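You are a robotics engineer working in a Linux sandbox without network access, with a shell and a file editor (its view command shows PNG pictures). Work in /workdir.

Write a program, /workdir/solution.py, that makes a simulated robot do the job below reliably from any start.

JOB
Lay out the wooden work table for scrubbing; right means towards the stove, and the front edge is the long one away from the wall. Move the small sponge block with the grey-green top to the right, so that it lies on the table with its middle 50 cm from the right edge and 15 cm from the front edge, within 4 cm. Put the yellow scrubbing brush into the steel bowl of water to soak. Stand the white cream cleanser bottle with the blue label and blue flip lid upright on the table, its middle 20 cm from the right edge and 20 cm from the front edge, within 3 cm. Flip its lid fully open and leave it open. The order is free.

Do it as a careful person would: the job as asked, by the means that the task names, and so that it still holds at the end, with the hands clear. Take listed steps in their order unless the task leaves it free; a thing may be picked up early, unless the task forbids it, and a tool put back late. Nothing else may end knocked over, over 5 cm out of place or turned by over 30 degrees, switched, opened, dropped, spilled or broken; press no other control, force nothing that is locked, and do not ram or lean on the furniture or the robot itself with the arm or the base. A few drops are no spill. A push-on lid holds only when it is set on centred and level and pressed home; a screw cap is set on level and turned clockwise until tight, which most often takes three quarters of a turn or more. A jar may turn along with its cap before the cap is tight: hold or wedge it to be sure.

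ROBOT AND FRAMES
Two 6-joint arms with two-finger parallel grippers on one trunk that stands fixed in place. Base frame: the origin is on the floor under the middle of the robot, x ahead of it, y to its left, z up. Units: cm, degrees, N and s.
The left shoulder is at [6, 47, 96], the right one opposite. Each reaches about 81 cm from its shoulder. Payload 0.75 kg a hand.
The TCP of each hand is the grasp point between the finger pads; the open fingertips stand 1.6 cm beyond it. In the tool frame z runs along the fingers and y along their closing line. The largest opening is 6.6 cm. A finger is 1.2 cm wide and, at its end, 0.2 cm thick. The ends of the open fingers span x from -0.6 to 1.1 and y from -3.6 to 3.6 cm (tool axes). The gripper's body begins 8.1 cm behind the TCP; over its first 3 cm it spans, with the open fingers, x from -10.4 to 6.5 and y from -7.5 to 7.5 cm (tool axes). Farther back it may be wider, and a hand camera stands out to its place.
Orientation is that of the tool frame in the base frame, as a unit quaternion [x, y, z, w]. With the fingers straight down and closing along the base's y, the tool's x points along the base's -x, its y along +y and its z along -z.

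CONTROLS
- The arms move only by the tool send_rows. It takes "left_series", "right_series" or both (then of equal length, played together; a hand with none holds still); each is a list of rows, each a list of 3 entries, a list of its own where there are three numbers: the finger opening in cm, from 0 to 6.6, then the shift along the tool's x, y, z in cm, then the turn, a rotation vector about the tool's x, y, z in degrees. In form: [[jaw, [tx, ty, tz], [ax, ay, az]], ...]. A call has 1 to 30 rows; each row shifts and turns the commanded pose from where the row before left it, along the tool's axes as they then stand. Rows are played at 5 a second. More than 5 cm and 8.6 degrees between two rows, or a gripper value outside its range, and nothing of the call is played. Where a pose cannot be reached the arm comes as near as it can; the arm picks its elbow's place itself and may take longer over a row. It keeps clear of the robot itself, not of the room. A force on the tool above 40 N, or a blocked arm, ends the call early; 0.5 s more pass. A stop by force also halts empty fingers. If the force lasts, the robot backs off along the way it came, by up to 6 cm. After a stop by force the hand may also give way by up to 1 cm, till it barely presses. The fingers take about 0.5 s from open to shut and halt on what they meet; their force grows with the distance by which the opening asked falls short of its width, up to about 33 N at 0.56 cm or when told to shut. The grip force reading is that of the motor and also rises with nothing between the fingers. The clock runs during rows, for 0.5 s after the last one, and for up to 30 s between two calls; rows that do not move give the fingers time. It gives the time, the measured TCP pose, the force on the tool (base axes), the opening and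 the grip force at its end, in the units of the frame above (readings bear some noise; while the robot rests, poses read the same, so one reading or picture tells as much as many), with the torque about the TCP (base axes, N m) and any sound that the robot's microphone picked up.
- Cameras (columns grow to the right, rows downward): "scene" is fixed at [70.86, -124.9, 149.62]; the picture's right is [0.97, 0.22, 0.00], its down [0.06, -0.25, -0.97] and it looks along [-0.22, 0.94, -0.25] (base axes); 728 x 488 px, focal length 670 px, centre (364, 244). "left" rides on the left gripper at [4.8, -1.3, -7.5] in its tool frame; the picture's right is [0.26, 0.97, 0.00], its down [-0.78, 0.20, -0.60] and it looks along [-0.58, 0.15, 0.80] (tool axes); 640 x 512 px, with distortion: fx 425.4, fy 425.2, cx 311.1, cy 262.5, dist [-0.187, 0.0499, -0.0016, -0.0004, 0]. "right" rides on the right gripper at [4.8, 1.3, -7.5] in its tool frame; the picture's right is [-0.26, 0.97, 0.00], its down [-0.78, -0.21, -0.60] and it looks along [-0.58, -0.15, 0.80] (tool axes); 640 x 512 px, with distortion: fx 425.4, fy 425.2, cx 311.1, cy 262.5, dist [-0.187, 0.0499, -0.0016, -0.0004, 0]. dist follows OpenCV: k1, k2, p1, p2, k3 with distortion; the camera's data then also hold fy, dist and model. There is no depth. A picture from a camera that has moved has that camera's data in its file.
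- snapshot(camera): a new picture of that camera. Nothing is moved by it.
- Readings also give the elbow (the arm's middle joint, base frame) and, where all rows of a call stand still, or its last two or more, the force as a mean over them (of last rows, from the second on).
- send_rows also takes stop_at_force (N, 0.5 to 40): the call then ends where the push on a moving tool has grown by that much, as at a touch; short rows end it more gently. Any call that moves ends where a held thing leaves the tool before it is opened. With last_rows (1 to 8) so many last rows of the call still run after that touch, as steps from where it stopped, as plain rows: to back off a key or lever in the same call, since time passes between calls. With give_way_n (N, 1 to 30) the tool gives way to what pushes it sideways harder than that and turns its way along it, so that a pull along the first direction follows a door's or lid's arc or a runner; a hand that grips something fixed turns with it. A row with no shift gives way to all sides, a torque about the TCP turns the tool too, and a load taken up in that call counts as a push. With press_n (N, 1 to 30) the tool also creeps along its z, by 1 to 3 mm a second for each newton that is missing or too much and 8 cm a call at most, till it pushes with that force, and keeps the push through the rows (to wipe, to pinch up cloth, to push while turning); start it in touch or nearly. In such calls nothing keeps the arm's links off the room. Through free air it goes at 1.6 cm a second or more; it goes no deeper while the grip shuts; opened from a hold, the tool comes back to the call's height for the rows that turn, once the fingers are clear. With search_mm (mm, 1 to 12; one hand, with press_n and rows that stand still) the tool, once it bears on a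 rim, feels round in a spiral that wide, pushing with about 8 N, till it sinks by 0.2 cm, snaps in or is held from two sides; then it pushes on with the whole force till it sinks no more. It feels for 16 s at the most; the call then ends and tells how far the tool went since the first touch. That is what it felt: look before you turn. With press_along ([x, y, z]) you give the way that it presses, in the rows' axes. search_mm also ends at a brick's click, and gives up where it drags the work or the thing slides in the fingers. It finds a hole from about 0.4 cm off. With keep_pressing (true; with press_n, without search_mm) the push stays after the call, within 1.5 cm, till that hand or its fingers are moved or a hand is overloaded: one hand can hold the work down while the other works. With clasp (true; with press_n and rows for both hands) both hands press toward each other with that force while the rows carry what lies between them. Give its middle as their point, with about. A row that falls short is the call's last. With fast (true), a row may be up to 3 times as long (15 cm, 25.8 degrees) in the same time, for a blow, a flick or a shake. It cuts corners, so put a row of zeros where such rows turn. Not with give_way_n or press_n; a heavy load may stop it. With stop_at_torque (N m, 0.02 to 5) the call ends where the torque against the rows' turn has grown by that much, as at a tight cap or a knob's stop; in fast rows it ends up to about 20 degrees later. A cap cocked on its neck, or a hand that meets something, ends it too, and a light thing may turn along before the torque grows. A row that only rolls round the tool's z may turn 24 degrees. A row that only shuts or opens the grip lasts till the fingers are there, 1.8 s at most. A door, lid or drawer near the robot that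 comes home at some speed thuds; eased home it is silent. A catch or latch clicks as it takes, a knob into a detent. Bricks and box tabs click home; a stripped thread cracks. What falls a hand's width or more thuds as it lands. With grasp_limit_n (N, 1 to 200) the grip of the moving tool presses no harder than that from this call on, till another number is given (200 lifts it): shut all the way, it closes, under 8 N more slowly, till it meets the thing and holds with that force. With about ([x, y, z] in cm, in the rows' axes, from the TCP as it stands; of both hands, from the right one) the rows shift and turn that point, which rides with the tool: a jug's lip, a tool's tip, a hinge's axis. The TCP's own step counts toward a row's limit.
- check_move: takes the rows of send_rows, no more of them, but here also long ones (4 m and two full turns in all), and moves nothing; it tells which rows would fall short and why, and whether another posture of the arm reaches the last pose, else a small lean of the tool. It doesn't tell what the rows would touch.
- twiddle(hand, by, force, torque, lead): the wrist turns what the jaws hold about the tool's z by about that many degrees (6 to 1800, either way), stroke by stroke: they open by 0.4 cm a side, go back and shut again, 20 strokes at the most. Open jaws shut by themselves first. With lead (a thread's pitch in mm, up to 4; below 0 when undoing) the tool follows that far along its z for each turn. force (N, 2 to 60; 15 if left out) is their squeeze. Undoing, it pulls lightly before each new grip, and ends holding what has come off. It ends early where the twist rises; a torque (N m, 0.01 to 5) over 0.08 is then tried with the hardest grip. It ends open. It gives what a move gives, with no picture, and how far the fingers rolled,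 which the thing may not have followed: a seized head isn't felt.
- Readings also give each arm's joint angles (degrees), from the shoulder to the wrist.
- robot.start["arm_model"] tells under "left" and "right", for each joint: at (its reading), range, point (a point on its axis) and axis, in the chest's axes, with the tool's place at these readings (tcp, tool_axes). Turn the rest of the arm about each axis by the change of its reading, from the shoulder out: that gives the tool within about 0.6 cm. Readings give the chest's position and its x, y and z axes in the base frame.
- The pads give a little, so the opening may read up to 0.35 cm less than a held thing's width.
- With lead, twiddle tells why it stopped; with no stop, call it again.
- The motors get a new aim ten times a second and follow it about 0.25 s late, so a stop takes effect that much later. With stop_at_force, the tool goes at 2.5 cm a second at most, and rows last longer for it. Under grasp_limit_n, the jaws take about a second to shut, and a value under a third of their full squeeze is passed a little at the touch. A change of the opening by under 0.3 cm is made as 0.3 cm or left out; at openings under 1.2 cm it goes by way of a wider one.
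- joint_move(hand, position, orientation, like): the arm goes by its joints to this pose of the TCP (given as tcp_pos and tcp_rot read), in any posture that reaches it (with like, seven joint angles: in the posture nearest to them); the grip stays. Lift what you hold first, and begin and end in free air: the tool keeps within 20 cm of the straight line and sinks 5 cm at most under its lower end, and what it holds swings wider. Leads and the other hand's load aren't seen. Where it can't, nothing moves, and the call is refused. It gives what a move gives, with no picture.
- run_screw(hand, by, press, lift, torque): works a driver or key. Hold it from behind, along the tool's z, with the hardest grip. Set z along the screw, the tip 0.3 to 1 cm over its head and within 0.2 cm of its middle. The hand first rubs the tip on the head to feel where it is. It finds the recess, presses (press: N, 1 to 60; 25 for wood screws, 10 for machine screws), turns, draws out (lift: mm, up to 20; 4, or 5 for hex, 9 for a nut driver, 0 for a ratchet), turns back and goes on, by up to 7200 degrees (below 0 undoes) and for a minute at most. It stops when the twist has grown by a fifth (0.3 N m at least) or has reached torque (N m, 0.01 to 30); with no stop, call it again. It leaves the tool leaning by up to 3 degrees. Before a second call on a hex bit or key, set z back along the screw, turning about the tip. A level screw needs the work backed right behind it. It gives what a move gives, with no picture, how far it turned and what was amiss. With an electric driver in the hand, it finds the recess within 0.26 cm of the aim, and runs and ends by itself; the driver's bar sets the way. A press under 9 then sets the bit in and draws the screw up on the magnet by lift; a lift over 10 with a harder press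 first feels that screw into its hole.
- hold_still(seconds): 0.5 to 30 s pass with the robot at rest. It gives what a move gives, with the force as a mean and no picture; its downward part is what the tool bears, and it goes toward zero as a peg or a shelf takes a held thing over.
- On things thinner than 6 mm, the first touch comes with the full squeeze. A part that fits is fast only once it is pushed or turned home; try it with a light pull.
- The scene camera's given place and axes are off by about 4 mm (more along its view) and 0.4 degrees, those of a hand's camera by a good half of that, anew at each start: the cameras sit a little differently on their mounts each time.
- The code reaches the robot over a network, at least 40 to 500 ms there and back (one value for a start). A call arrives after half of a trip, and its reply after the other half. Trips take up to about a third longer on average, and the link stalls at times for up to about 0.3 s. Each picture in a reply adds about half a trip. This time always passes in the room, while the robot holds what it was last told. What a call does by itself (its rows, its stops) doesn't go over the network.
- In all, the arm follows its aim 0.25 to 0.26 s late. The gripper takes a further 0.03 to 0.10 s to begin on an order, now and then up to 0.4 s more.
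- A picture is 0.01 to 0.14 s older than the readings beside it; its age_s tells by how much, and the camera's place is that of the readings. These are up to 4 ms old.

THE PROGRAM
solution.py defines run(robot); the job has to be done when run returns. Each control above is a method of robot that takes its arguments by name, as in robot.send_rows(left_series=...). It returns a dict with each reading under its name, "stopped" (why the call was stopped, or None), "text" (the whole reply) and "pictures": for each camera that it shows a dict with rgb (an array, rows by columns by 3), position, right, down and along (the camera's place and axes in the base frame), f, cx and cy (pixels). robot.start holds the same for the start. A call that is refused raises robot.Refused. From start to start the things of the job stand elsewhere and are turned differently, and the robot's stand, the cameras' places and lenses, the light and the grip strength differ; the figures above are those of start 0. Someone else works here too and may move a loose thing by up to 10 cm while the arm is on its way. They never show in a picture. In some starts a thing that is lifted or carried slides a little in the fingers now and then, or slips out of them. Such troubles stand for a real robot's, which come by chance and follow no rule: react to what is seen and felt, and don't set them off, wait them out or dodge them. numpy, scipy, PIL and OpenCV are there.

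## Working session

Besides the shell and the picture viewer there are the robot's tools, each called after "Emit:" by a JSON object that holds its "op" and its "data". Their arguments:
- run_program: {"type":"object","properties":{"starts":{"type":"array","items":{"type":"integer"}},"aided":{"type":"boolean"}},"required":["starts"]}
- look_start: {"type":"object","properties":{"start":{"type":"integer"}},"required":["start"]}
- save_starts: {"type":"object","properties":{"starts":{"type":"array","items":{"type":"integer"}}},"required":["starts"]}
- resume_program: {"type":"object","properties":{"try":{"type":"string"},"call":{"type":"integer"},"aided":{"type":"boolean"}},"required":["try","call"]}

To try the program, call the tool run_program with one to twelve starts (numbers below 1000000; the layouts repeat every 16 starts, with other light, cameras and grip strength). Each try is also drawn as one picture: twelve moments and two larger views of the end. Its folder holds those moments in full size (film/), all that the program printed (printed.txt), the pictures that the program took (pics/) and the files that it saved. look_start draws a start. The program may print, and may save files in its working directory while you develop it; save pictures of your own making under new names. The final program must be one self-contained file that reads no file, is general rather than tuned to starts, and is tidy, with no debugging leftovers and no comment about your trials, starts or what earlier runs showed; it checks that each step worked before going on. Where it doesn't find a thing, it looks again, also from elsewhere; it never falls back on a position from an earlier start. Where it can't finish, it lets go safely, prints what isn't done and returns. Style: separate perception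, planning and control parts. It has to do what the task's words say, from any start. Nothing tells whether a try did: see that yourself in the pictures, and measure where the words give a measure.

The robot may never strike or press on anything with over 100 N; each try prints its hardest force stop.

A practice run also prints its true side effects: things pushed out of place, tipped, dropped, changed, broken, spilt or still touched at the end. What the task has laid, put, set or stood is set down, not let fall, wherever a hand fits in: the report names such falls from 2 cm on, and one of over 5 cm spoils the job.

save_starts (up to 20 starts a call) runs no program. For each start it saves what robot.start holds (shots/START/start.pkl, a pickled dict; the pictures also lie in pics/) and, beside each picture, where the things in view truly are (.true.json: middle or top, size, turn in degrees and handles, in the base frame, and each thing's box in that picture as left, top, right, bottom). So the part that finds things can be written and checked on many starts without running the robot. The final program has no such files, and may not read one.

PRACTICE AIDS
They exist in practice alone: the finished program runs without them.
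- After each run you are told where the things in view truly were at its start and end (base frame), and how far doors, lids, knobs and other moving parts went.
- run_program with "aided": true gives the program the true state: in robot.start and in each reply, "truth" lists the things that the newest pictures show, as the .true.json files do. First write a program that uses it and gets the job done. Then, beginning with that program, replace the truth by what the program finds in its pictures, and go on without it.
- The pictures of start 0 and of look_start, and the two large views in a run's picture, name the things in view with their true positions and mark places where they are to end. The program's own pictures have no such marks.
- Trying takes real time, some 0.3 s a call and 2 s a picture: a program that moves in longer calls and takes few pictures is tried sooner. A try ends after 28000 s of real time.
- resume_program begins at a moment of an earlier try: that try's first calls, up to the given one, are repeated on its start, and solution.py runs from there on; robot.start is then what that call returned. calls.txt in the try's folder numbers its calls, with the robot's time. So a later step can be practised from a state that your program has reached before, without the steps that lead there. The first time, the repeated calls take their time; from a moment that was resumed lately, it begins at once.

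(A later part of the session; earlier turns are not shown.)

Emit:
{"op": "run_program", "data": {"starts": [48,49,50,51,52,53,54,55,56,57,58,59], "aided": true}}

```text
start 48: the program ran to its end; ended at 410 s after 168 calls; force stops 0; side effects: none; picture: runs/022_start48/film.png
truly, at the start (base frame, cm): white scrub sponge middle [41.0, 48.5, 91.4]; scrubbing brush middle [33.3, -7.9, 94.2], turned -24.0 degrees; steel mixing bowl middle [68.0, 26.4, 95.0], turned 91.0 degrees; cream cleanser middle [53.6, -1.7, 100.3], turned -90.0 degrees; cream cleanser flip lid middle [53.6, -1.7, 111.0], turned to -0.0 degrees (shut 0.0, open 150.0)
truly, at the end (base frame, cm): white scrub sponge middle [38.3, 12.3, 91.4]; scrubbing brush middle [68.4, 26.4, 97.6], turned -12.0 degrees; steel mixing bowl middle [68.2, 26.3, 95.0], turned 92.0 degrees; cream cleanser middle [45.5, -18.7, 100.3], turned -47.0 degrees; cream cleanser flip lid middle [48.4, -16.0, 111.4], turned to 150.0 degrees (shut 0.0, open 150.0)
truly, parts that move: cream cleanser flip lid turns from 0 (shut) to 150 (open) degrees: -0 at the start, -0 to 150 on the way, 150 at the end; cooktop spray trigger turns from 0 (shut) to 24 (open) degrees: -0 at the start, -0 to -0 on the way, -0 at the end; right table drawer slides from 0 (shut) to 360 (open) mm: 0 at the start, 0 to 0 on the way, 0 at the end; kitchen cleaner spray bottle trigger turns from 0 (shut) to 20 (open) degrees: -0 at the start, -0 to -0 on the way, -0 at the end
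brush: the brush is not where it was
The table is laid out.

start 49: the program ran to its end; ended at 429 s after 181 calls; force stops 0; side effects: none; picture: runs/022_start49/film.png
truly, at the start (base frame, cm): white scrub sponge middle [41.0, 48.5, 91.4]; scrubbing brush middle [32.4, -22.7, 94.2], turned 17.0 degrees; steel mixing bowl middle [59.8, 29.4, 95.0], turned 11.0 degrees; cream cleanser middle [50.1, 0.7, 100.3], turned -90.0 degrees; cream cleanser flip lid middle [50.1, 0.7, 111.0], turned to -0.0 degrees (shut 0.0, open 150.0)
truly, at the end (base frame, cm): white scrub sponge middle [38.1, 12.1, 91.4]; scrubbing brush middle [59.3, 29.3, 97.6], turned 167.0 degrees; steel mixing bowl middle [59.5, 29.4, 95.0], turned 10.0 degrees; cream cleanser middle [44.8, -16.8, 100.3], turned -35.0 degrees; cream cleanser flip lid middle [47.0, -13.6, 111.4], turned to 150.0 degrees (shut 0.0, open 150.0)
truly, parts that move: cream cleanser flip lid turns from 0 (shut) to 150 (open) degrees: -0 at the start, -0 to 150 on the way, 150 at the end; cooktop spray trigger turns from 0 (shut) to 24 (open) degrees: -0 at the start, -0 to -0 on the way, -0 at the end; right table drawer slides from 0 (shut) to 360 (open) mm: 0 at the start, 0 to 0 on the way, 0 at the end; kitchen cleaner spray bottle trigger turns from 0 (shut) to 20 (open) degrees: -0 at the start, -0 to -0 on the way, -0 at the end
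The table is laid out.

start 50: the program ran to its end; ended at 308 s after 130 calls; force stops 0; side effects: none; picture: runs/022_start50/film.png
truly, at the start (base frame, cm): white scrub sponge middle [41.0, 48.5, 91.4]; scrubbing brush middle [30.7, -13.0, 94.2], turned 72.0 degrees; steel mixing bowl middle [58.9, 21.7, 95.0], turned -155.0 degrees; cream cleanser middle [47.3, 0.1, 100.3], turned -90.0 degrees; cream cleanser flip lid middle [47.3, 0.1, 111.0], turned to -0.0 degrees (shut 0.0, open 150.0); left table drawer middle [48.2, 50.5, 76.7], slid to 0.0 (shut 0.0, open 36.0)
truly, at the end (base frame, cm): white scrub sponge middle [39.0, 12.2, 91.4]; scrubbing brush middle [58.8, 22.4, 95.2], turned 141.0 degrees; steel mixing bowl middle [58.9, 21.8, 95.0], turned -154.0 degrees; cream cleanser middle [44.7, -18.7, 100.3], turned -57.0 degrees; cream cleanser flip lid middle [48.0, -16.6, 111.4], turned to 150.0 degrees (shut 0.0, open 150.0)
truly, parts that move: cream cleanser flip lid turns from 0 (shut) to 150 (open) degrees: -0 at the start, -0 to 150 on the way, 150 at the end; left table drawer slides from 0 (shut) to 360 (open) mm: 0 at the start, 0 to 0 on the way, 0 at the end; cooktop spray trigger turns from 0 (shut) to 24 (open) degrees: -0 at the start, -0 to -0 on the way, -0 at the end
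The table is laid out.

start 51: the program ran to its end; ended at 337 s after 154 calls; force stops 0; side effects: none; picture: runs/022_start51/film.png
truly, at the start (base frame, cm): white scrub sponge middle [46.0, 43.5, 91.4]; work table top [66.0, 18.5, 90.0], turned -90.0 degrees; scrubbing brush middle [49.1, -20.4, 94.2], turned -113.0 degrees; steel mixing bowl middle [69.8, 19.8, 95.0], turned 66.0 degrees; cream cleanser middle [51.4, -5.6, 100.3], turned -90.0 degrees; cream cleanser flip lid middle [51.4, -5.6, 111.0], turned to -0.0 degrees (shut 0.0, open 150.0)
truly, at the end (base frame, cm): white scrub sponge middle [44.3, 7.1, 91.4]; work table top [66.0, 18.5, 90.0], turned -90.0 degrees; scrubbing brush middle [69.6, 20.1, 97.6], turned -13.0 degrees; steel mixing bowl middle [69.8, 19.9, 95.0], turned 68.0 degrees; cream cleanser middle [50.1, -23.9, 100.3], turned -69.0 degrees; cream cleanser flip lid middle [53.7, -22.4, 111.4], turned to 150.0 degrees (shut 0.0, open 150.0)
truly, parts that move: cream cleanser flip lid turns from 0 (shut) to 150 (open) degrees: -0 at the start, -0 to 150 on the way, 150 at the end; kitchen cleaner spray bottle trigger turns from 0 (shut) to 20 (open) degrees: -0 at the start, -0 to -0 on the way, -0 at the end; cooktop spray trigger turns from 0 (shut) to 24 (open) degrees: -0 at the start, -0 to -0 on the way, -0 at the end
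The table is laid out.

start 52: the program ran to its end; ended at 405 s after 164 calls; force stops 0; side effects: none; picture: runs/022_start52/film.png
truly, at the start (base frame, cm): white scrub sponge middle [46.0, 43.5, 91.4]; work table top [66.0, 18.5, 90.0], turned -90.0 degrees; scrubbing brush middle [39.9, -13.5, 94.2], turned 41.0 degrees; steel mixing bowl middle [66.5, 24.4, 95.0], turned 63.0 degrees; cream cleanser middle [51.9, -6.7, 100.3], turned -90.0 degrees; cream cleanser flip lid middle [51.9, -6.7, 111.0], turned to -0.0 degrees (shut 0.0, open 150.0)
truly, at the end (base frame, cm): white scrub sponge middle [44.2, 7.3, 91.4]; work table top [66.0, 18.5, 90.0], turned -90.0 degrees; scrubbing brush middle [66.3, 24.6, 97.6], turned -23.0 degrees; steel mixing bowl middle [66.5, 24.4, 95.0], turned 63.0 degrees; cream cleanser middle [48.5, -22.8, 100.3], turned -66.0 degrees; cream cleanser flip lid middle [52.1, -21.2, 111.4], turned to 150.0 degrees (shut 0.0, open 150.0)
truly, parts that move: cream cleanser flip lid turns from 0 (shut) to 150 (open) degrees: -0 at the start, -0 to 150 on the way, 150 at the end; right table drawer slides from 0 (shut) to 360 (open) mm: 0 at the start, 0 to 0 on the way, 0 at the end; cooktop spray trigger turns from 0 (shut) to 24 (open) degrees: -0 at the start, -0 to -0 on the way, -0 at the end
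brush: the brush is not where it was
The table is laid out.

start 53: the program ran to its end; ended at 318 s after 154 calls; force stops 0; side effects: none; picture: runs/022_start53/film.png
truly, at the start (base frame, cm): white scrub sponge middle [41.0, 48.5, 91.4]; work table top [61.0, 23.5, 90.0], turned -90.0 degrees; scrubbing brush middle [47.1, -23.8, 94.2], turned 141.0 degrees; steel mixing bowl middle [53.1, 23.5, 95.0], turned 43.0 degrees; cream cleanser middle [49.7, -1.6, 100.3], turned -90.0 degrees; cream cleanser flip lid middle [49.7, -1.6, 111.0], turned to -0.0 degrees (shut 0.0, open 150.0)
truly, at the end (base frame, cm): white scrub sponge middle [39.4, 10.0, 91.4]; work table top [61.0, 23.5, 90.0], turned -90.0 degrees; scrubbing brush middle [52.9, 23.8, 97.6], turned 0.0 degrees; steel mixing bowl middle [53.1, 23.5, 95.0], turned 43.0 degrees; cream cleanser middle [42.5, -17.9, 100.3], turned -54.0 degrees; cream cleanser flip lid middle [45.7, -15.6, 111.4], turned to 150.0 degrees (shut 0.0, open 150.0)
truly, parts that move: cream cleanser flip lid turns from 0 (shut) to 150 (open) degrees: -0 at the start, -0 to 150 on the way, 150 at the end; cooktop spray trigger turns from 0 (shut) to 24 (open) degrees: -0 at the start, -0 to -0 on the way, -0 at the end
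The table is laid out.

start 54: the program ran to its end; ended at 282 s after 142 calls; force stops 0; side effects: none; picture: runs/022_start54/film.png
truly, at the start (base frame, cm): white scrub sponge middle [46.0, 48.5, 91.4]; scrubbing brush middle [33.4, -10.9, 94.2], turned -79.0 degrees; steel mixing bowl middle [70.0, 20.9, 95.0], turned -65.0 degrees; cream cleanser middle [51.8, 2.0, 100.3], turned -90.0 degrees; cream cleanser flip lid middle [51.8, 2.0, 111.0], turned to -0.0 degrees (shut 0.0, open 150.0)
truly, at the end (base frame, cm): white scrub sponge middle [44.4, 12.6, 91.4]; scrubbing brush middle [69.7, 20.8, 97.6], turned -21.0 degrees; steel mixing bowl middle [69.8, 21.0, 95.0], turned -63.0 degrees; cream cleanser middle [49.6, -18.2, 100.3], turned -61.0 degrees; cream cleanser flip lid middle [53.1, -16.3, 111.4], turned to 150.0 degrees (shut 0.0, open 150.0)
truly, parts that move: cream cleanser flip lid turns from 0 (shut) to 150 (open) degrees: -0 at the start, -0 to 150 on the way, 150 at the end; right table drawer slides from 0 (shut) to 360 (open) mm: 0 at the start, 0 to 0 on the way, 0 at the end; kitchen cleaner spray bottle trigger turns from 0 (shut) to 20 (open) degrees: -0 at the start, -0 to -0 on the way, -0 at the end; cooktop spray trigger turns from 0 (shut) to 24 (open) degrees: -0 at the start, -0 to -0 on the way, -0 at the end
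The table is laid out.

start 55: the program ran to its end; ended at 397 s after 177 calls; force stops 0; side effects: none; picture: runs/022_start55/film.png
truly, at the start (base frame, cm): white scrub sponge middle [41.0, 48.5, 91.4]; scrubbing brush middle [38.7, -21.9, 94.2], turned -155.0 degrees; steel mixing bowl middle [57.4, 30.5, 95.0], turned -78.0 degrees; cream cleanser middle [51.5, -0.9, 100.3], turned -90.0 degrees; cream cleanser flip lid middle [51.5, -0.9, 111.0], turned to -0.0 degrees (shut 0.0, open 150.0)
truly, at the end (base frame, cm): white scrub sponge middle [38.5, 11.0, 91.4]; scrubbing brush middle [57.7, 30.6, 97.5], turned 1.0 degrees; steel mixing bowl middle [57.4, 30.5, 95.0], turned -78.0 degrees; cream cleanser middle [43.7, -16.6, 100.3], turned -56.0 degrees; cream cleanser flip lid middle [46.9, -14.4, 111.4], turned to 150.0 degrees (shut 0.0, open 150.0)
truly, parts that move: cream cleanser flip lid turns from 0 (shut) to 150 (open) degrees: -0 at the start, -0 to 150 on the way, 150 at the end; cooktop spray trigger turns from 0 (shut) to 24 (open) degrees: -0 at the start, -0 to -0 on the way, -0 at the end; right table drawer slides from 0 (shut) to 360 (open) mm: 0 at the start, 0 to 0 on the way, 0 at the end; kitchen cleaner spray bottle trigger turns from 0 (shut) to 20 (open) degrees: -0 at the start, -0 to -0 on the way, -0 at the end
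The table is laid out.

start 56: the program ran to its end; ended at 397 s after 166 calls; force stops 0; side effects: none; picture: runs/022_start56/film.png
truly, at the start (base frame, cm): white scrub sponge middle [41.0, 48.5, 91.4]; scrubbing brush middle [37.2, -15.1, 94.2], turned -116.0 degrees; steel mixing bowl middle [56.6, 19.8, 95.0], turned 67.0 degrees; cream cleanser middle [48.6, -0.2, 100.3], turned -90.0 degrees; cream cleanser flip lid middle [48.6, -0.2, 111.0], turned to -0.0 degrees (shut 0.0, open 150.0)
truly, at the end (base frame, cm): white scrub sponge middle [39.5, 13.0, 91.4]; scrubbing brush middle [56.5, 20.0, 97.6], turned -19.0 degrees; steel mixing bowl middle [56.6, 19.8, 95.0], turned 67.0 degrees; cream cleanser middle [44.0, -18.5, 100.3], turned -55.0 degrees; cream cleanser flip lid middle [47.2, -16.2, 111.4], turned to 150.0 degrees (shut 0.0, open 150.0)
truly, parts that move: cream cleanser flip lid turns from 0 (shut) to 150 (open) degrees: -0 at the start, -0 to 150 on the way, 150 at the end; right table drawer slides from 0 (shut) to 360 (open) mm: 0 at the start, 0 to 0 on the way, 0 at the end
brush: the brush has moved
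The table is laid out.

start 57: the program ran to its end; ended at 409 s after 199 calls; force stops 0; side effects: none; picture: runs/022_start57/film.png
truly, at the start (base frame, cm): white scrub sponge middle [41.0, 48.5, 91.4]; scrubbing brush middle [31.1, -24.3, 94.2], turned 5.0 degrees; steel mixing bowl middle [62.2, 27.7, 95.0], turned 3.0 degrees; cream cleanser middle [46.8, -1.4, 100.3], turned -90.0 degrees; cream cleanser flip lid middle [46.8, -1.4, 111.0], turned to -0.0 degrees (shut 0.0, open 150.0)
truly, at the end (base frame, cm): white scrub sponge middle [39.6, 12.9, 91.4]; scrubbing brush middle [62.1, 27.9, 97.6], turned -23.0 degrees; steel mixing bowl middle [62.2, 27.7, 95.0], turned 3.0 degrees; cream cleanser middle [43.8, -15.9, 100.3], turned -49.0 degrees; cream cleanser flip lid middle [46.8, -13.3, 111.4], turned to 150.0 degrees (shut 0.0, open 150.0)
truly, parts that move: cream cleanser flip lid turns from 0 (shut) to 150 (open) degrees: -0 at the start, -0 to 150 on the way, 150 at the end; cooktop spray trigger turns from 0 (shut) to 24 (open) degrees: -0 at the start, -0 to -0 on the way, -0 at the end; right table drawer slides from 0 (shut) to 360 (open) mm: 0 at the start, 0 to 0 on the way, 0 at the end; kitchen cleaner spray bottle trigger turns from 0 (shut) to 20 (open) degrees: -0 at the start, -0 to -0 on the way, -0 at the end
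The table is laid out.

start 58: the program ran to its end; ended at 323 s after 155 calls; force stops 0; side effects: none; picture: runs/022_start58/film.png
truly, at the start (base frame, cm): white scrub sponge middle [46.0, 43.5, 91.4]; scrubbing brush middle [34.6, -14.1, 94.2], turned -120.0 degrees; steel mixing bowl middle [68.4, 19.0, 95.0], turned -111.0 degrees; cream cleanser middle [56.0, -3.9, 100.3], turned -90.0 degrees; cream cleanser flip lid middle [56.0, -3.9, 111.0], turned to -0.0 degrees (shut 0.0, open 150.0)
truly, at the end (base frame, cm): white scrub sponge middle [43.1, 7.2, 91.4]; scrubbing brush middle [68.5, 18.4, 95.2], turned -41.0 degrees; steel mixing bowl middle [68.4, 19.0, 95.0], turned -111.0 degrees; cream cleanser middle [48.2, -23.2, 100.3], turned -52.0 degrees; cream cleanser flip lid middle [51.4, -20.7, 111.4], turned to 150.0 degrees (shut 0.0, open 150.0)
truly, parts that move: cream cleanser flip lid turns from 0 (shut) to 150 (open) degrees: -0 at the start, -0 to 150 on the way, 150 at the end; right table drawer slides from 0 (shut) to 360 (open) mm: 0 at the start, 0 to 0 on the way, 0 at the end; kitchen cleaner spray bottle trigger turns from 0 (shut) to 20 (open) degrees: -0 at the start, -0 to -0 on the way, -0 at the end; cooktop spray trigger turns from 0 (shut) to 24 (open) degrees: -0 at the start, -0 to -0 on the way, -0 at the end
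The table is laid out.

start 59: the program ran to its end; ended at 297 s after 133 calls; force stops 0; side effects: none; picture: runs/022_start59/film.png
truly, at the start (base frame, cm): white scrub sponge middle [41.0, 48.5, 91.4]; work table top [61.0, 23.5, 90.0], turned -90.0 degrees; scrubbing brush middle [33.6, -3.6, 94.2], turned -169.0 degrees; steel mixing bowl middle [52.0, 19.4, 95.0], turned -69.0 degrees; cream cleanser middle [49.1, -0.2, 100.3], turned -90.0 degrees; cream cleanser flip lid middle [49.1, -0.2, 111.0], turned to -0.0 degrees (shut 0.0, open 150.0)
truly, at the end (base frame, cm): white scrub sponge middle [37.8, 11.8, 91.4]; work table top [61.0, 23.5, 90.0], turned -90.0 degrees; scrubbing brush middle [51.5, 19.6, 97.6], turned 168.0 degrees; steel mixing bowl middle [51.8, 19.3, 95.0], turned -71.0 degrees; cream cleanser middle [44.3, -18.2, 100.3], turned -55.0 degrees; cream cleanser flip lid middle [47.5, -15.9, 111.4], turned to 150.0 degrees (shut 0.0, open 150.0)
truly, parts that move: cream cleanser flip lid turns from 0 (shut) to 150 (open) degrees: -0 at the start, -0 to 150 on the way, 150 at the end; cooktop spray trigger turns from 0 (shut) to 24 (open) degrees: -0 at the start, -0 to -0 on the way, -0 at the end; right table drawer slides from 0 (shut) to 360 (open) mm: 0 at the start, 0 to 0 on the way, 0 at the end
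The table is laid out.
```

```bash
cd /workdir/runs; for d in 022_*; do echo "$d flips: $(grep -c push_up $d/log.txt) carries: $(grep -c '== carry_bottle' $d/log.txt) sponge: $(grep -c '== move_sponge' $d/log.txt) brush: $(grep -c '== soak_brush' $d/log.txt) | $(grep 'bottle_stands \(True\|False \[\)' $d/log.txt | sed 's/.*bottle_stands//' | tr '\n' ' ') | $(grep SOUND $d/log.txt | cut -c1-60 | tr '\n' ' ') | $(grep cpu $d/log.txt)"; done; echo; for s in 48 52 56; do grep -B3 -A1 TROUBLE 022_start$s/log.txt | cut -c1-170; done; grep -h read_cap 022*/log.txt | awk '{print $4}' | sort -n | head -8 | tr '\n' ' '
```

```text
022_start48 flips: 1 carries: 2 sponge: 1 brush: 2 |  True [ 1.3 -1.2  0.4]  True [ 1.2 -0.9  0.5]  |  | [168] cpu 77.396034826
022_start49 flips: 1 carries: 3 sponge: 1 brush: 1 |  False [-4.2 -0.1  0.3]  True [0.3 0.7 0.3]  True [0.6 1.  0.4]  |  | [181] cpu 69.40284799999999
022_start50 flips: 1 carries: 2 sponge: 1 brush: 1 |  True [ 0.2 -1.2 -0.1]  True [ 0.2 -1.1 -0.1]  |  | [130] cpu 52.63904196
022_start51 flips: 1 carries: 2 sponge: 1 brush: 1 |  True [ 0.6 -1.1  0.7]  True [ 0.9 -1.3  0.6]  |  | [154] cpu 50.542333995
022_start52 flips: 1 carries: 2 sponge: 1 brush: 2 |  True [-0.9  0.1  0.3]  True [-0.7 -0.2  0.4]  |  | [164] cpu 79.262777413
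022_start53 flips: 1 carries: 2 sponge: 1 brush: 1 |  True [-1.7 -0.1  0.4]  True [-1.6 -0.1  0.5]  |  | [154] cpu 57.587560776
022_start54 flips: 1 carries: 2 sponge: 1 brush: 1 |  True [ 0.2 -0.4  0.6]  True [ 0.2 -0.6  0.8]  |  | [142] cpu 42.665269471
022_start55 flips: 1 carries: 3 sponge: 1 brush: 1 |  False [ 1.7 -2.   0.4]  True [-0.7  1.3  0.2]  True [-0.8  1.   0.3]  |  | [177] cpu 69.983883048
022_start56 flips: 1 carries: 2 sponge: 1 brush: 2 |  True [-0.3 -0.7  0.7]  True [-0.3 -0.8  0.7]  |  | [166] cpu 85.63556901999999
022_start57 flips: 2 carries: 3 sponge: 1 brush: 1 |  False [ 1.3 -2.1  0.4]  True [-0.7  1.4  0.2]  True [-0.3  1.8  0.2]  |  | [199] cpu 70.917674986
022_start58 flips: 1 carries: 2 sponge: 1 brush: 1 |  True [-1.1 -0.7  0.5]  True [-0.8 -0.7  0.5]  |  | [155] cpu 52.240683970999996
022_start59 flips: 1 carries: 2 sponge: 1 brush: 1 |  True [ 0.2 -0.6  0.9]  True [-0.1 -0.3  1. ]  |  | [133] cpu 50.676496691

[16] best_pick left 0.44 at [31.  -6.3 97.7] head -24 pitch 50 x [-0.7  0.3 -0.6] -> at [64.3 26.8 99.5] head -12 pitch 50 x [-0.7  0.2 -0.6] (0.0s)
[16] route right to [ 30. -47. 116.] n37 gap 4.5 zmax 116 (0.0s)
[17] route left to [ 18.8  -0.7 101.4] n52 gap 4.5 zmax 126 (0.0s)
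[19] TROUBLE the brush is not where it was
[19] confirm brush 0.01 [34.3 -7.8 90. ] h-24 t0 skew [ 0.5 -0.1 -5.2] true [37.1, -14.5, 94.2] -24.0 tilt 0
[16] best_pick right 0.38 at [ 38.9 -13.1  97.1] head 41 pitch 60 x [-0.6 -0.6 -0.5] -> at [36.9 -9.3 97. ] head -43 pitch 60 x [-0.6  0.6 -0.5] (0.1s)
[16] route left to [ 30.  47. 116.] n47 gap 4.5 zmax 126 (0.0s)
[17] route right to [ 29.6 -21.4 103.6] n31 gap 4.5 zmax 105 (0.0s)
[19] TROUBLE the brush is not where it was
[19] confirm brush 0.00 [ 39.7 -12.5  90. ] h41 t0 skew [-1.9 -2.   3.3] true [39.3, -3.8, 94.2] 41.0 tilt 0
[19] confirm brush 0.93 [ 36.8 -14.8  90.3] h-115 t0 skew [-1.  -0.6 -1.1] true [37.2, -15.1, 94.2] -116.0 tilt 0
[20]     right move [ 36.6 -14.9 101.4] err [-0.1  0.1 -0.3] q [ 7. 91.  7. 68.] w 6.6
[21] fit brush 0.00 [ 37.8 -15.2  90.3] h-108 t0  skew [-0.9 -0.3 -2.7] true [30.5, -19.1, 94.2] -115.0 tilt 0
[21] TROUBLE the brush has moved
[21] == recover
0.86 0.88 0.89 0.92 0.92 0.93 0.93 0.93 
```

View /workdir/runs/022_start53/film.png

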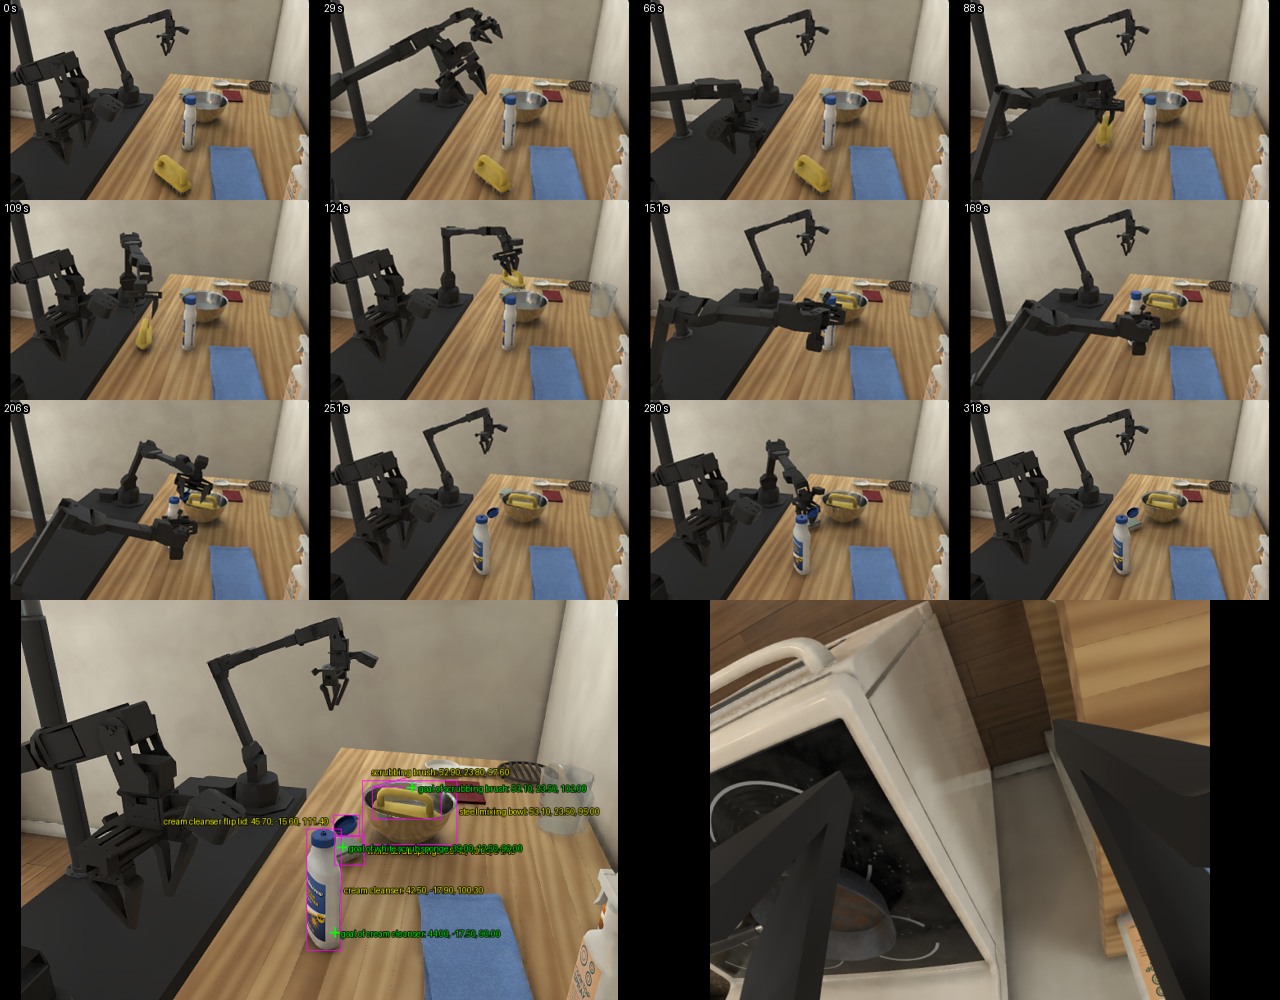

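Emit:
{"op": "run_program", "data": {"starts": [60,61,62,63,64,65,66,67,68,69,70,71], "aided": true}}

```text
start 60: the program ran to its end; ended at 358 s after 152 calls; force stops 0; side effects: none; picture: runs/023_start60/film.png
truly, at the start (base frame, cm): white scrub sponge middle [46.0, 43.5, 91.4]; scrubbing brush middle [53.7, -16.3, 94.2], turned 179.0 degrees; steel mixing bowl middle [61.3, 15.6, 95.0], turned 107.0 degrees; cream cleanser middle [55.8, -5.3, 100.3], turned -90.0 degrees; cream cleanser flip lid middle [55.8, -5.3, 111.0], turned to -0.0 degrees (shut 0.0, open 150.0)
truly, at the end (base frame, cm): white scrub sponge middle [43.4, 9.5, 91.4]; scrubbing brush middle [61.3, 15.8, 97.6], turned -36.0 degrees; steel mixing bowl middle [61.3, 15.6, 95.0], turned 107.0 degrees; cream cleanser middle [47.7, -21.9, 100.3], turned -55.0 degrees; cream cleanser flip lid middle [50.9, -19.6, 111.4], turned to 150.0 degrees (shut 0.0, open 150.0)
truly, parts that move: cream cleanser flip lid turns from 0 (shut) to 150 (open) degrees: -0 at the start, -0 to 150 on the way, 150 at the end; cooktop spray trigger turns from 0 (shut) to 24 (open) degrees: -0 at the start, -0 to -0 on the way, -0 at the end; right table drawer slides from 0 (shut) to 360 (open) mm: 0 at the start, 0 to 0 on the way, 0 at the end; kitchen cleaner spray bottle trigger turns from 0 (shut) to 20 (open) degrees: -0 at the start, -0 to -0 on the way, -0 at the end
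The table is laid out.

start 61: the program ran to its end; ended at 402 s after 168 calls; force stops 0; side effects: none; picture: runs/023_start61/film.png
truly, at the start (base frame, cm): white scrub sponge middle [41.0, 48.5, 91.4]; scrubbing brush middle [38.7, -14.8, 94.2], turned 36.0 degrees; steel mixing bowl middle [64.8, 23.1, 95.0], turned 128.0 degrees; cream cleanser middle [53.6, -0.1, 100.3], turned -90.0 degrees; cream cleanser flip lid middle [53.6, -0.1, 111.0], turned to -0.0 degrees (shut 0.0, open 150.0)
truly, at the end (base frame, cm): white scrub sponge middle [38.8, 12.6, 91.4]; scrubbing brush middle [65.1, 23.2, 97.7], turned -23.0 degrees; steel mixing bowl middle [64.8, 23.1, 95.0], turned 128.0 degrees; cream cleanser middle [43.9, -18.3, 100.3], turned -42.0 degrees; cream cleanser flip lid middle [46.6, -15.4, 111.4], turned to 150.0 degrees (shut 0.0, open 150.0)
truly, parts that move: cream cleanser flip lid turns from 0 (shut) to 150 (open) degrees: -0 at the start, -0 to 150 on the way, 150 at the end; cooktop spray trigger turns from 0 (shut) to 24 (open) degrees: -0 at the start, -0 to -0 on the way, -0 at the end; right table drawer slides from 0 (shut) to 360 (open) mm: 0 at the start, 0 to 0 on the way, 0 at the end; kitchen cleaner spray bottle trigger turns from 0 (shut) to 20 (open) degrees: -0 at the start, -0 to -0 on the way, -0 at the end
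brush: the brush has moved
The table is laid out.

start 62: the program ran to its end; ended at 355 s after 170 calls; force stops 0; side effects: none; picture: runs/023_start62/film.png
truly, at the start (base frame, cm): white scrub sponge middle [41.0, 48.5, 91.4]; work table top [61.0, 23.5, 90.0], turned -90.0 degrees; scrubbing brush middle [35.5, -2.7, 94.2], turned -27.0 degrees; steel mixing bowl middle [53.2, 21.6, 95.0], turned 149.0 degrees; cream cleanser middle [53.9, -0.9, 100.3], turned -90.0 degrees; cream cleanser flip lid middle [53.9, -0.9, 111.0], turned to -0.0 degrees (shut 0.0, open 150.0)
truly, at the end (base frame, cm): white scrub sponge middle [38.8, 10.7, 91.4]; work table top [61.0, 23.5, 90.0], turned -90.0 degrees; scrubbing brush middle [53.0, 21.7, 97.6], turned -23.0 degrees; steel mixing bowl middle [53.2, 21.6, 95.0], turned 149.0 degrees; cream cleanser middle [44.3, -16.9, 100.3], turned -34.0 degrees; cream cleanser flip lid middle [46.6, -13.6, 111.4], turned to 150.0 degrees (shut 0.0, open 150.0)
truly, parts that move: cream cleanser flip lid turns from 0 (shut) to 150 (open) degrees: -0 at the start, -0 to 150 on the way, 150 at the end; right table drawer slides from 0 (shut) to 360 (open) mm: 0 at the start, 0 to 0 on the way, 0 at the end; cooktop spray trigger turns from 0 (shut) to 24 (open) degrees: -0 at the start, -0 to -0 on the way, -0 at the end
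The table is laid out.

start 63: the program ran to its end; ended at 364 s after 177 calls; force stops 0; side effects: none; picture: runs/023_start63/film.png
truly, at the start (base frame, cm): white scrub sponge middle [41.0, 43.5, 91.4]; work table top [61.0, 18.5, 90.0], turned -90.0 degrees; scrubbing brush middle [49.6, -19.5, 94.2], turned 59.0 degrees; steel mixing bowl middle [66.0, 21.0, 95.0], turned 77.0 degrees; cream cleanser middle [51.7, -3.2, 100.3], turned -90.0 degrees; cream cleanser flip lid middle [51.7, -3.2, 111.0], turned to -0.0 degrees (shut 0.0, open 150.0); scouring pad middle [67.0, 48.5, 90.5]
truly, at the end (base frame, cm): white scrub sponge middle [38.9, 6.4, 91.4]; work table top [61.0, 18.5, 90.0], turned -90.0 degrees; scrubbing brush middle [66.0, 20.7, 97.6], turned -21.0 degrees; steel mixing bowl middle [66.1, 21.0, 95.0], turned 77.0 degrees; cream cleanser middle [44.7, -24.1, 100.3], turned -46.0 degrees; cream cleanser flip lid middle [47.6, -21.4, 111.4], turned to 150.0 degrees (shut 0.0, open 150.0)
truly, parts that move: cream cleanser flip lid turns from 0 (shut) to 150 (open) degrees: -0 at the start, -0 to 150 on the way, 150 at the end; cooktop spray trigger turns from 0 (shut) to 24 (open) degrees: -0 at the start, -0 to -0 on the way, -0 at the end; right table drawer slides from 0 (shut) to 360 (open) mm: 0 at the start, 0 to 0 on the way, 0 at the end; kitchen cleaner spray bottle trigger turns from 0 (shut) to 20 (open) degrees: -0 at the start, -0 to -0 on the way, -0 at the end; left table drawer slides from 0 (shut) to 360 (open) mm: 0 at the start, 0 to 0 on the way, 0 at the end
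The table is laid out.

start 64: the program ran to its end; ended at 354 s after 170 calls; force stops 0; side effects: none; picture: runs/023_start64/film.png
truly, at the start (base frame, cm): white scrub sponge middle [41.0, 48.5, 91.4]; work table top [61.0, 23.5, 90.0], turned -90.0 degrees; scrubbing brush middle [33.3, -7.9, 94.2], turned -24.0 degrees; steel mixing bowl middle [68.0, 26.4, 95.0], turned 91.0 degrees; cream cleanser middle [53.6, -1.7, 100.3], turned -90.0 degrees; cream cleanser flip lid middle [53.6, -1.7, 111.0], turned to -0.0 degrees (shut 0.0, open 150.0)
truly, at the end (base frame, cm): white scrub sponge middle [40.0, 11.9, 91.4]; work table top [61.0, 23.5, 90.0], turned -90.0 degrees; scrubbing brush middle [68.1, 26.3, 97.6], turned -23.0 degrees; steel mixing bowl middle [68.0, 26.4, 95.0], turned 92.0 degrees; cream cleanser middle [44.5, -16.6, 100.3], turned -42.0 degrees; cream cleanser flip lid middle [47.1, -13.6, 111.4], turned to 150.0 degrees (shut 0.0, open 150.0)
truly, parts that move: cream cleanser flip lid turns from 0 (shut) to 150 (open) degrees: -0 at the start, -0 to 150 on the way, 150 at the end; right table drawer slides from 0 (shut) to 360 (open) mm: 0 at the start, 0 to 0 on the way, 0 at the end; cooktop spray trigger turns from 0 (shut) to 24 (open) degrees: -0 at the start, -0 to -0 on the way, -0 at the end
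The table is laid out.

start 65: the program ran to its end; ended at 464 s after 197 calls; force stops 0; side effects: none; picture: runs/023_start65/film.png
truly, at the start (base frame, cm): white scrub sponge middle [41.0, 48.5, 91.4]; work table top [61.0, 23.5, 90.0], turned -90.0 degrees; scrubbing brush middle [32.4, -22.7, 94.2], turned 17.0 degrees; steel mixing bowl middle [59.8, 29.4, 95.0], turned 11.0 degrees; cream cleanser middle [50.1, 0.7, 100.3], turned -90.0 degrees; cream cleanser flip lid middle [50.1, 0.7, 111.0], turned to -0.0 degrees (shut 0.0, open 150.0)
truly, at the end (base frame, cm): white scrub sponge middle [38.6, 11.6, 91.4]; work table top [61.0, 23.5, 90.0], turned -90.0 degrees; scrubbing brush middle [59.7, 29.5, 97.6], turned 157.0 degrees; steel mixing bowl middle [59.8, 29.5, 95.0], turned 12.0 degrees; cream cleanser middle [44.2, -16.9, 100.3], turned -24.0 degrees; cream cleanser flip lid middle [45.8, -13.2, 111.4], turned to 150.0 degrees (shut 0.0, open 150.0)
truly, parts that move: cream cleanser flip lid turns from 0 (shut) to 150 (open) degrees: -0 at the start, -0 to 150 on the way, 150 at the end; cooktop spray trigger turns from 0 (shut) to 24 (open) degrees: -0 at the start, -0 to -0 on the way, -0 at the end; right table drawer slides from 0 (shut) to 360 (open) mm: 0 at the start, 0 to 0 on the way, 0 at the end
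brush: the brush is not where it was
The table is laid out.

start 66: the program ran to its end; ended at 326 s after 134 calls; force stops 0; side effects: none; picture: runs/023_start66/film.png
truly, at the start (base frame, cm): white scrub sponge middle [41.0, 48.5, 91.4]; scrubbing brush middle [30.7, -13.0, 94.2], turned 72.0 degrees; steel mixing bowl middle [58.9, 21.7, 95.0], turned -155.0 degrees; cream cleanser middle [47.3, 0.1, 100.3], turned -90.0 degrees; cream cleanser flip lid middle [47.3, 0.1, 111.0], turned to -0.0 degrees (shut 0.0, open 150.0)
truly, at the end (base frame, cm): white scrub sponge middle [38.8, 12.2, 91.4]; scrubbing brush middle [58.0, 22.7, 97.6], turned 146.0 degrees; steel mixing bowl middle [58.2, 22.4, 95.0], turned -153.0 degrees; cream cleanser middle [44.5, -19.0, 100.3], turned -58.0 degrees; cream cleanser flip lid middle [47.9, -16.9, 111.4], turned to 150.0 degrees (shut 0.0, open 150.0)
truly, parts that move: cream cleanser flip lid turns from 0 (shut) to 150 (open) degrees: -0 at the start, -0 to 150 on the way, 150 at the end; cooktop spray trigger turns from 0 (shut) to 24 (open) degrees: -0 at the start, -0 to -0 on the way, -0 at the end
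The table is laid out.

start 67: the program ran to its end; ended at 415 s after 161 calls; force stops 0; side effects: none; picture: runs/023_start67/film.png
truly, at the start (base frame, cm): white scrub sponge middle [46.0, 43.5, 91.4]; scrubbing brush middle [49.1, -20.4, 94.2], turned -113.0 degrees; steel mixing bowl middle [69.8, 19.8, 95.0], turned 66.0 degrees; cream cleanser middle [51.4, -5.6, 100.3], turned -90.0 degrees; cream cleanser flip lid middle [51.4, -5.6, 111.0], turned to -0.0 degrees (shut 0.0, open 150.0)
truly, at the end (base frame, cm): white scrub sponge middle [43.3, 7.9, 91.4]; scrubbing brush middle [69.9, 19.6, 97.6], turned -11.0 degrees; steel mixing bowl middle [69.8, 19.8, 95.0], turned 66.0 degrees; cream cleanser middle [49.2, -24.0, 100.3], turned -66.0 degrees; cream cleanser flip lid middle [52.8, -22.4, 111.4], turned to 150.0 degrees (shut 0.0, open 150.0)
truly, parts that move: cream cleanser flip lid turns from 0 (shut) to 150 (open) degrees: -0 at the start, -0 to 150 on the way, 150 at the end; cooktop spray trigger turns from 0 (shut) to 24 (open) degrees: -0 at the start, -0 to -0 on the way, -0 at the end; kitchen cleaner spray bottle trigger turns from 0 (shut) to 20 (open) degrees: -0 at the start, -0 to -0 on the way, -0 at the end
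The table is laid out.

start 68: the program ran to its end; ended at 334 s after 163 calls; force stops 0; side effects: none; picture: runs/023_start68/film.png
truly, at the start (base frame, cm): white scrub sponge middle [46.0, 43.5, 91.4]; work table top [66.0, 18.5, 90.0], turned -90.0 degrees; scrubbing brush middle [39.9, -13.5, 94.2], turned 41.0 degrees; steel mixing bowl middle [66.5, 24.4, 95.0], turned 63.0 degrees; cream cleanser middle [51.9, -6.7, 100.3], turned -90.0 degrees; cream cleanser flip lid middle [51.9, -6.7, 111.0], turned to -0.0 degrees (shut 0.0, open 150.0)
truly, at the end (base frame, cm): white scrub sponge middle [43.9, 6.5, 91.4]; work table top [66.0, 18.5, 90.0], turned -90.0 degrees; scrubbing brush middle [66.3, 24.5, 97.6], turned -24.0 degrees; steel mixing bowl middle [66.5, 24.4, 95.0], turned 63.0 degrees; cream cleanser middle [48.0, -23.0, 100.3], turned -66.0 degrees; cream cleanser flip lid middle [51.6, -21.4, 111.4], turned to 150.0 degrees (shut 0.0, open 150.0)
truly, parts that move: cream cleanser flip lid turns from 0 (shut) to 150 (open) degrees: -0 at the start, -0 to 150 on the way, 150 at the end; right table drawer slides from 0 (shut) to 360 (open) mm: 0 at the start, 0 to 0 on the way, 0 at the end
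The table is laid out.

start 69: the program ran to its end; ended at 324 s after 150 calls; force stops 0; side effects: none; picture: runs/023_start69/film.png
truly, at the start (base frame, cm): white scrub sponge middle [41.0, 48.5, 91.4]; work table top [61.0, 23.5, 90.0], turned -90.0 degrees; scrubbing brush middle [47.1, -23.8, 94.2], turned 141.0 degrees; steel mixing bowl middle [53.1, 23.5, 95.0], turned 43.0 degrees; cream cleanser middle [49.7, -1.6, 100.3], turned -90.0 degrees; cream cleanser flip lid middle [49.7, -1.6, 111.0], turned to -0.0 degrees (shut 0.0, open 150.0)
truly, at the end (base frame, cm): white scrub sponge middle [39.6, 12.4, 91.4]; work table top [61.0, 23.5, 90.0], turned -90.0 degrees; scrubbing brush middle [53.7, 22.9, 97.6], turned -46.0 degrees; steel mixing bowl middle [53.5, 23.1, 95.0], turned 44.0 degrees; cream cleanser middle [43.6, -19.0, 100.3], turned -53.0 degrees; cream cleanser flip lid middle [46.7, -16.6, 111.4], turned to 150.0 degrees (shut 0.0, open 150.0)
truly, parts that move: cream cleanser flip lid turns from 0 (shut) to 150 (open) degrees: -0 at the start, -0 to 150 on the way, 150 at the end; cooktop spray trigger turns from 0 (shut) to 24 (open) degrees: -0 at the start, -0 to -0 on the way, -0 at the end; kitchen cleaner spray bottle trigger turns from 0 (shut) to 20 (open) degrees: -0 at the start, -0 to -0 on the way, -0 at the end
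The table is laid out.

start 70: the program ran to its end; ended at 296 s after 131 calls; force stops 0; side effects: none; picture: runs/023_start70/film.png
truly, at the start (base frame, cm): white scrub sponge middle [46.0, 48.5, 91.4]; work table top [66.0, 23.5, 90.0], turned -90.0 degrees; scrubbing brush middle [33.4, -10.9, 94.2], turned -79.0 degrees; steel mixing bowl middle [70.0, 20.9, 95.0], turned -65.0 degrees; cream cleanser middle [51.8, 2.0, 100.3], turned -90.0 degrees; cream cleanser flip lid middle [51.8, 2.0, 111.0], turned to -0.0 degrees (shut 0.0, open 150.0)
truly, at the end (base frame, cm): white scrub sponge middle [43.9, 12.4, 91.4]; work table top [66.0, 23.5, 90.0], turned -90.0 degrees; scrubbing brush middle [70.1, 20.7, 97.6], turned -22.0 degrees; steel mixing bowl middle [70.3, 20.8, 95.0], turned -65.0 degrees; cream cleanser middle [49.1, -18.0, 100.3], turned -60.0 degrees; cream cleanser flip lid middle [52.5, -16.0, 111.4], turned to 150.0 degrees (shut 0.0, open 150.0)
truly, parts that move: cream cleanser flip lid turns from 0 (shut) to 150 (open) degrees: -0 at the start, -0 to 150 on the way, 150 at the end; right table drawer slides from 0 (shut) to 360 (open) mm: 0 at the start, 0 to 0 on the way, 0 at the end; kitchen cleaner spray bottle trigger turns from 0 (shut) to 20 (open) degrees: -0 at the start, -0 to -0 on the way, -0 at the end; cooktop spray trigger turns from 0 (shut) to 24 (open) degrees: -0 at the start, -0 to -0 on the way, -0 at the end
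The table is laid out.

start 71: the program ran to its end; ended at 397 s after 174 calls; force stops 0; side effects: none; picture: runs/023_start71/film.png
truly, at the start (base frame, cm): white scrub sponge middle [41.0, 48.5, 91.4]; work table top [61.0, 23.5, 90.0], turned -90.0 degrees; scrubbing brush middle [38.7, -21.9, 94.2], turned -155.0 degrees; steel mixing bowl middle [57.4, 30.5, 95.0], turned -78.0 degrees; cream cleanser middle [51.5, -0.9, 100.3], turned -90.0 degrees; cream cleanser flip lid middle [51.5, -0.9, 111.0], turned to -0.0 degrees (shut 0.0, open 150.0)
truly, at the end (base frame, cm): white scrub sponge middle [39.0, 11.3, 91.4]; work table top [61.0, 23.5, 90.0], turned -90.0 degrees; scrubbing brush middle [57.4, 30.7, 97.6], turned 0.0 degrees; steel mixing bowl middle [57.4, 30.5, 95.0], turned -79.0 degrees; cream cleanser middle [43.2, -16.4, 100.3], turned -56.0 degrees; cream cleanser flip lid middle [46.5, -14.2, 111.4], turned to 150.0 degrees (shut 0.0, open 150.0)
truly, parts that move: cream cleanser flip lid turns from 0 (shut) to 150 (open) degrees: -0 at the start, -0 to 150 on the way, 150 at the end; cooktop spray trigger turns from 0 (shut) to 24 (open) degrees: -0 at the start, -0 to -0 on the way, -0 at the end; right table drawer slides from 0 (shut) to 360 (open) mm: 0 at the start, 0 to 0 on the way, 0 at the end
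The table is laid out.
```

```bash
cd /workdir/runs; cat > ../dev/summ.sh <<'E'
#!/bin/bash
cd /workdir/runs
for d in $1_*; do echo "$d flips: $(grep -c push_up $d/log.txt) carries: $(grep -c '== carry_bottle' $d/log.txt) sponge: $(grep -c '== move_sponge' $d/log.txt) brush: $(grep -c '== soak_brush' $d/log.txt) | $(grep 'bottle_stands \(True\|False \[\)' $d/log.txt | sed 's/.*bottle_stands//' | tr '\n' ' ') | $(grep SOUND $d/log.txt | cut -c1-60 | tr '\n' ' ')"; done
grep -H -A1 TROUBLE $1_*/log.txt | cut -c1-170
E
chmod +x ../dev/summ.sh; ../dev/summ.sh 023; echo; grep -H "read_cap" 023_start6[2345]/log.txt 022_start57/log.txt | cut -c5-170
```

```text
023_start60 flips: 1 carries: 2 sponge: 1 brush: 1 |  True [-1.4  0.9  1.4]  True [-1.6  0.7  1.4]  | 
023_start61 flips: 1 carries: 2 sponge: 1 brush: 2 |  True [-0.4 -0.7  0.8]  True [-0.6 -0.7  0.8]  | 
023_start62 flips: 1 carries: 3 sponge: 1 brush: 1 |  False [-2.1 -0.9 -0. ]  True [0.1 0.8 0. ]  True [-0.1  0.6  0. ]  | 
023_start63 flips: 1 carries: 2 sponge: 1 brush: 1 |  True [ 0.3 -1.8  0.4]  True [ 0.  -1.9  1.1]  | 
023_start64 flips: 1 carries: 3 sponge: 1 brush: 1 |  False [ 1.8 -1.8 -0.2]  True [ 0.4  0.8 -0.2]  True [ 0.   0.7 -0.2]  | 
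023_start65 flips: 1 carries: 3 sponge: 1 brush: 2 |  False [-3.5 -0.2  0.3]  True [-0.1  0.6  0.4]  True [0.1 0.7 0.6]  | 
023_start66 flips: 1 carries: 2 sponge: 1 brush: 1 |  True [ 0.1 -1.6  0. ]  True [ 0.2 -1.6 -0. ]  | 
023_start67 flips: 1 carries: 2 sponge: 1 brush: 1 |  True [-0.1 -1.4  0.3]  True [ 0.1 -1.3  0.5]  | 
023_start68 flips: 1 carries: 2 sponge: 1 brush: 1 |  True [-1.4 -0.3  0.7]  True [-1.2 -0.4  0.8]  | 
023_start69 flips: 1 carries: 2 sponge: 1 brush: 1 |  True [-0.7 -1.5  0.9]  True [-0.7 -1.5  1. ]  | 
023_start70 flips: 1 carries: 2 sponge: 1 brush: 1 |  True [-0.3 -0.2  0.7]  True [-0.4 -0.1  0.8]  | 
023_start71 flips: 1 carries: 3 sponge: 1 brush: 1 |  False [ 2.2 -2.3  0.4]  True [-1.2  1.4  0.4]  True [-1.   1.3  0.4]  | 
023_start61/log.txt:[40] TROUBLE the brush has moved
023_start61/log.txt-[40] == recover
--
023_start65/log.txt:[19] TROUBLE the brush is not where it was
023_start65/log.txt-[19] confirm brush 0.00 [ 30.2 -22.2  90. ] h19 t0 skew [-4.4 -5.1  3.2] true [33.8, -31.3, 94.2] 21.0 tilt 0

start62/log.txt:[77] read_cap bottle 0.97 [44.3 -2.3 90.7] h32 t2 0 skew [ 0.7 -0.8  0.4] true [43.6, -2.1, 100.3] -62.0 tilt 0 lid -0.0
start62/log.txt:[80] read_cap bottle 0.97 [44.1 -2.  90.7] h22 t1 0 skew [ 1.2 -1.2 -1. ] true [43.5, -2.1, 100.3] -62.0 tilt 0 lid -0.0
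start62/log.txt:[95] read_cap bottle 0.89 [45.  -2.3 90.5] h22 t2 150 skew [ 2.2 -0.4 -0.5] true [43.6, -2.2, 100.3] -63.0 tilt 0 lid 150.0
start63/log.txt:[90] read_cap bottle 0.97 [45.5 -1.4 90.9] h17 t1 0 skew [ 0.9 -0.5 -0.1] true [44.9, -2.6, 100.3] -72.0 tilt 1 lid -0.0
start63/log.txt:[95] read_cap bottle 0.98 [45.6 -1.4 90.9] h17 t1 0 skew [ 1.2 -0.8 -0.3] true [44.9, -2.6, 100.3] -72.0 tilt 1 lid -0.0
start63/log.txt:[113] read_cap bottle 0.93 [46.2 -1.3 90.9] h17 t0 150 skew [ 1.4 -0.7  1.2] true [45.1, -2.8, 100.3] -72.0 tilt 0 lid 150.0
start64/log.txt:[68] read_cap bottle 0.97 [43.6 -5.1 89.7] h24 t2 0 skew [-1.1 -1.7 -0.7] true [45.6, -3.9, 100.3] -63.0 tilt 2 lid -0.0
start64/log.txt:[72] read_cap bottle 0.97 [44.  -4.7 89.6] h20 t1 0 skew [-1.  -2.1 -1.1] true [45.6, -3.9, 100.3] -63.0 tilt 2 lid -0.0
start64/log.txt:[87] read_cap bottle 0.91 [44.5 -5.3 89.4] h19 t2 150 skew [ 0.2 -1.7  1.2] true [45.7, -4.0, 100.3] -64.0 tilt 2 lid 150.0
start65/log.txt:[105] read_cap bottle 0.80 [42.9 -1.  90.1] h22 t2 0 skew [-0.5  1.5  0. ] true [42.5, -1.7, 100.3] -65.0 tilt 1 lid -0.0
start65/log.txt:[108] read_cap bottle 0.97 [42.5 -1.7 90.3] h22 t1 0 skew [ 0.3  2.  -0.1] true [42.5, -1.7, 100.3] -65.0 tilt 1 lid -0.0
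start65/log.txt:[122] read_cap bottle 0.92 [43.3 -2.1 90.1] h22 t2 150 skew [1.5 3.2 3.5] true [42.5, -1.7, 100.3] -66.0 tilt 1 lid 150.0
start57/log.txt:[86] read_cap bottle 0.97 [44.8 -3.9 89.8] h9 t1 0 skew [-0.5  0.6  0.3] true [45.0, -3.4, 100.3] -81.0 tilt 1 lid -0.0
start57/log.txt:[90] read_cap bottle 0.98 [44.7 -4.2 90. ] h10 t1 0 skew [-0.9  1.   0.2] true [45.0, -3.4, 100.3] -81.0 tilt 1 lid -0.0
start57/log.txt:[105] read_cap bottle 0.97 [44.8 -4.2 89.9] h10 t1 0 skew [-1.3  1.2  0.6] true [45.1, -3.5, 100.3] -81.0 tilt 1 lid -0.0
start57/log.txt:[110] read_cap bottle 0.98 [44.8 -4.6 90. ] h10 t0 0 skew [-1.1  1.5  0.8] true [45.1, -3.5, 100.3] -81.0 tilt 1 lid -0.0
start57/log.txt:[126] read_cap bottle 0.93 [44.8 -3.9 89.9] h10 t1 150 skew [-1.9  1.6  2.2] true [45.0, -3.5, 100.3] -81.0 tilt 1 lid 150.0
```

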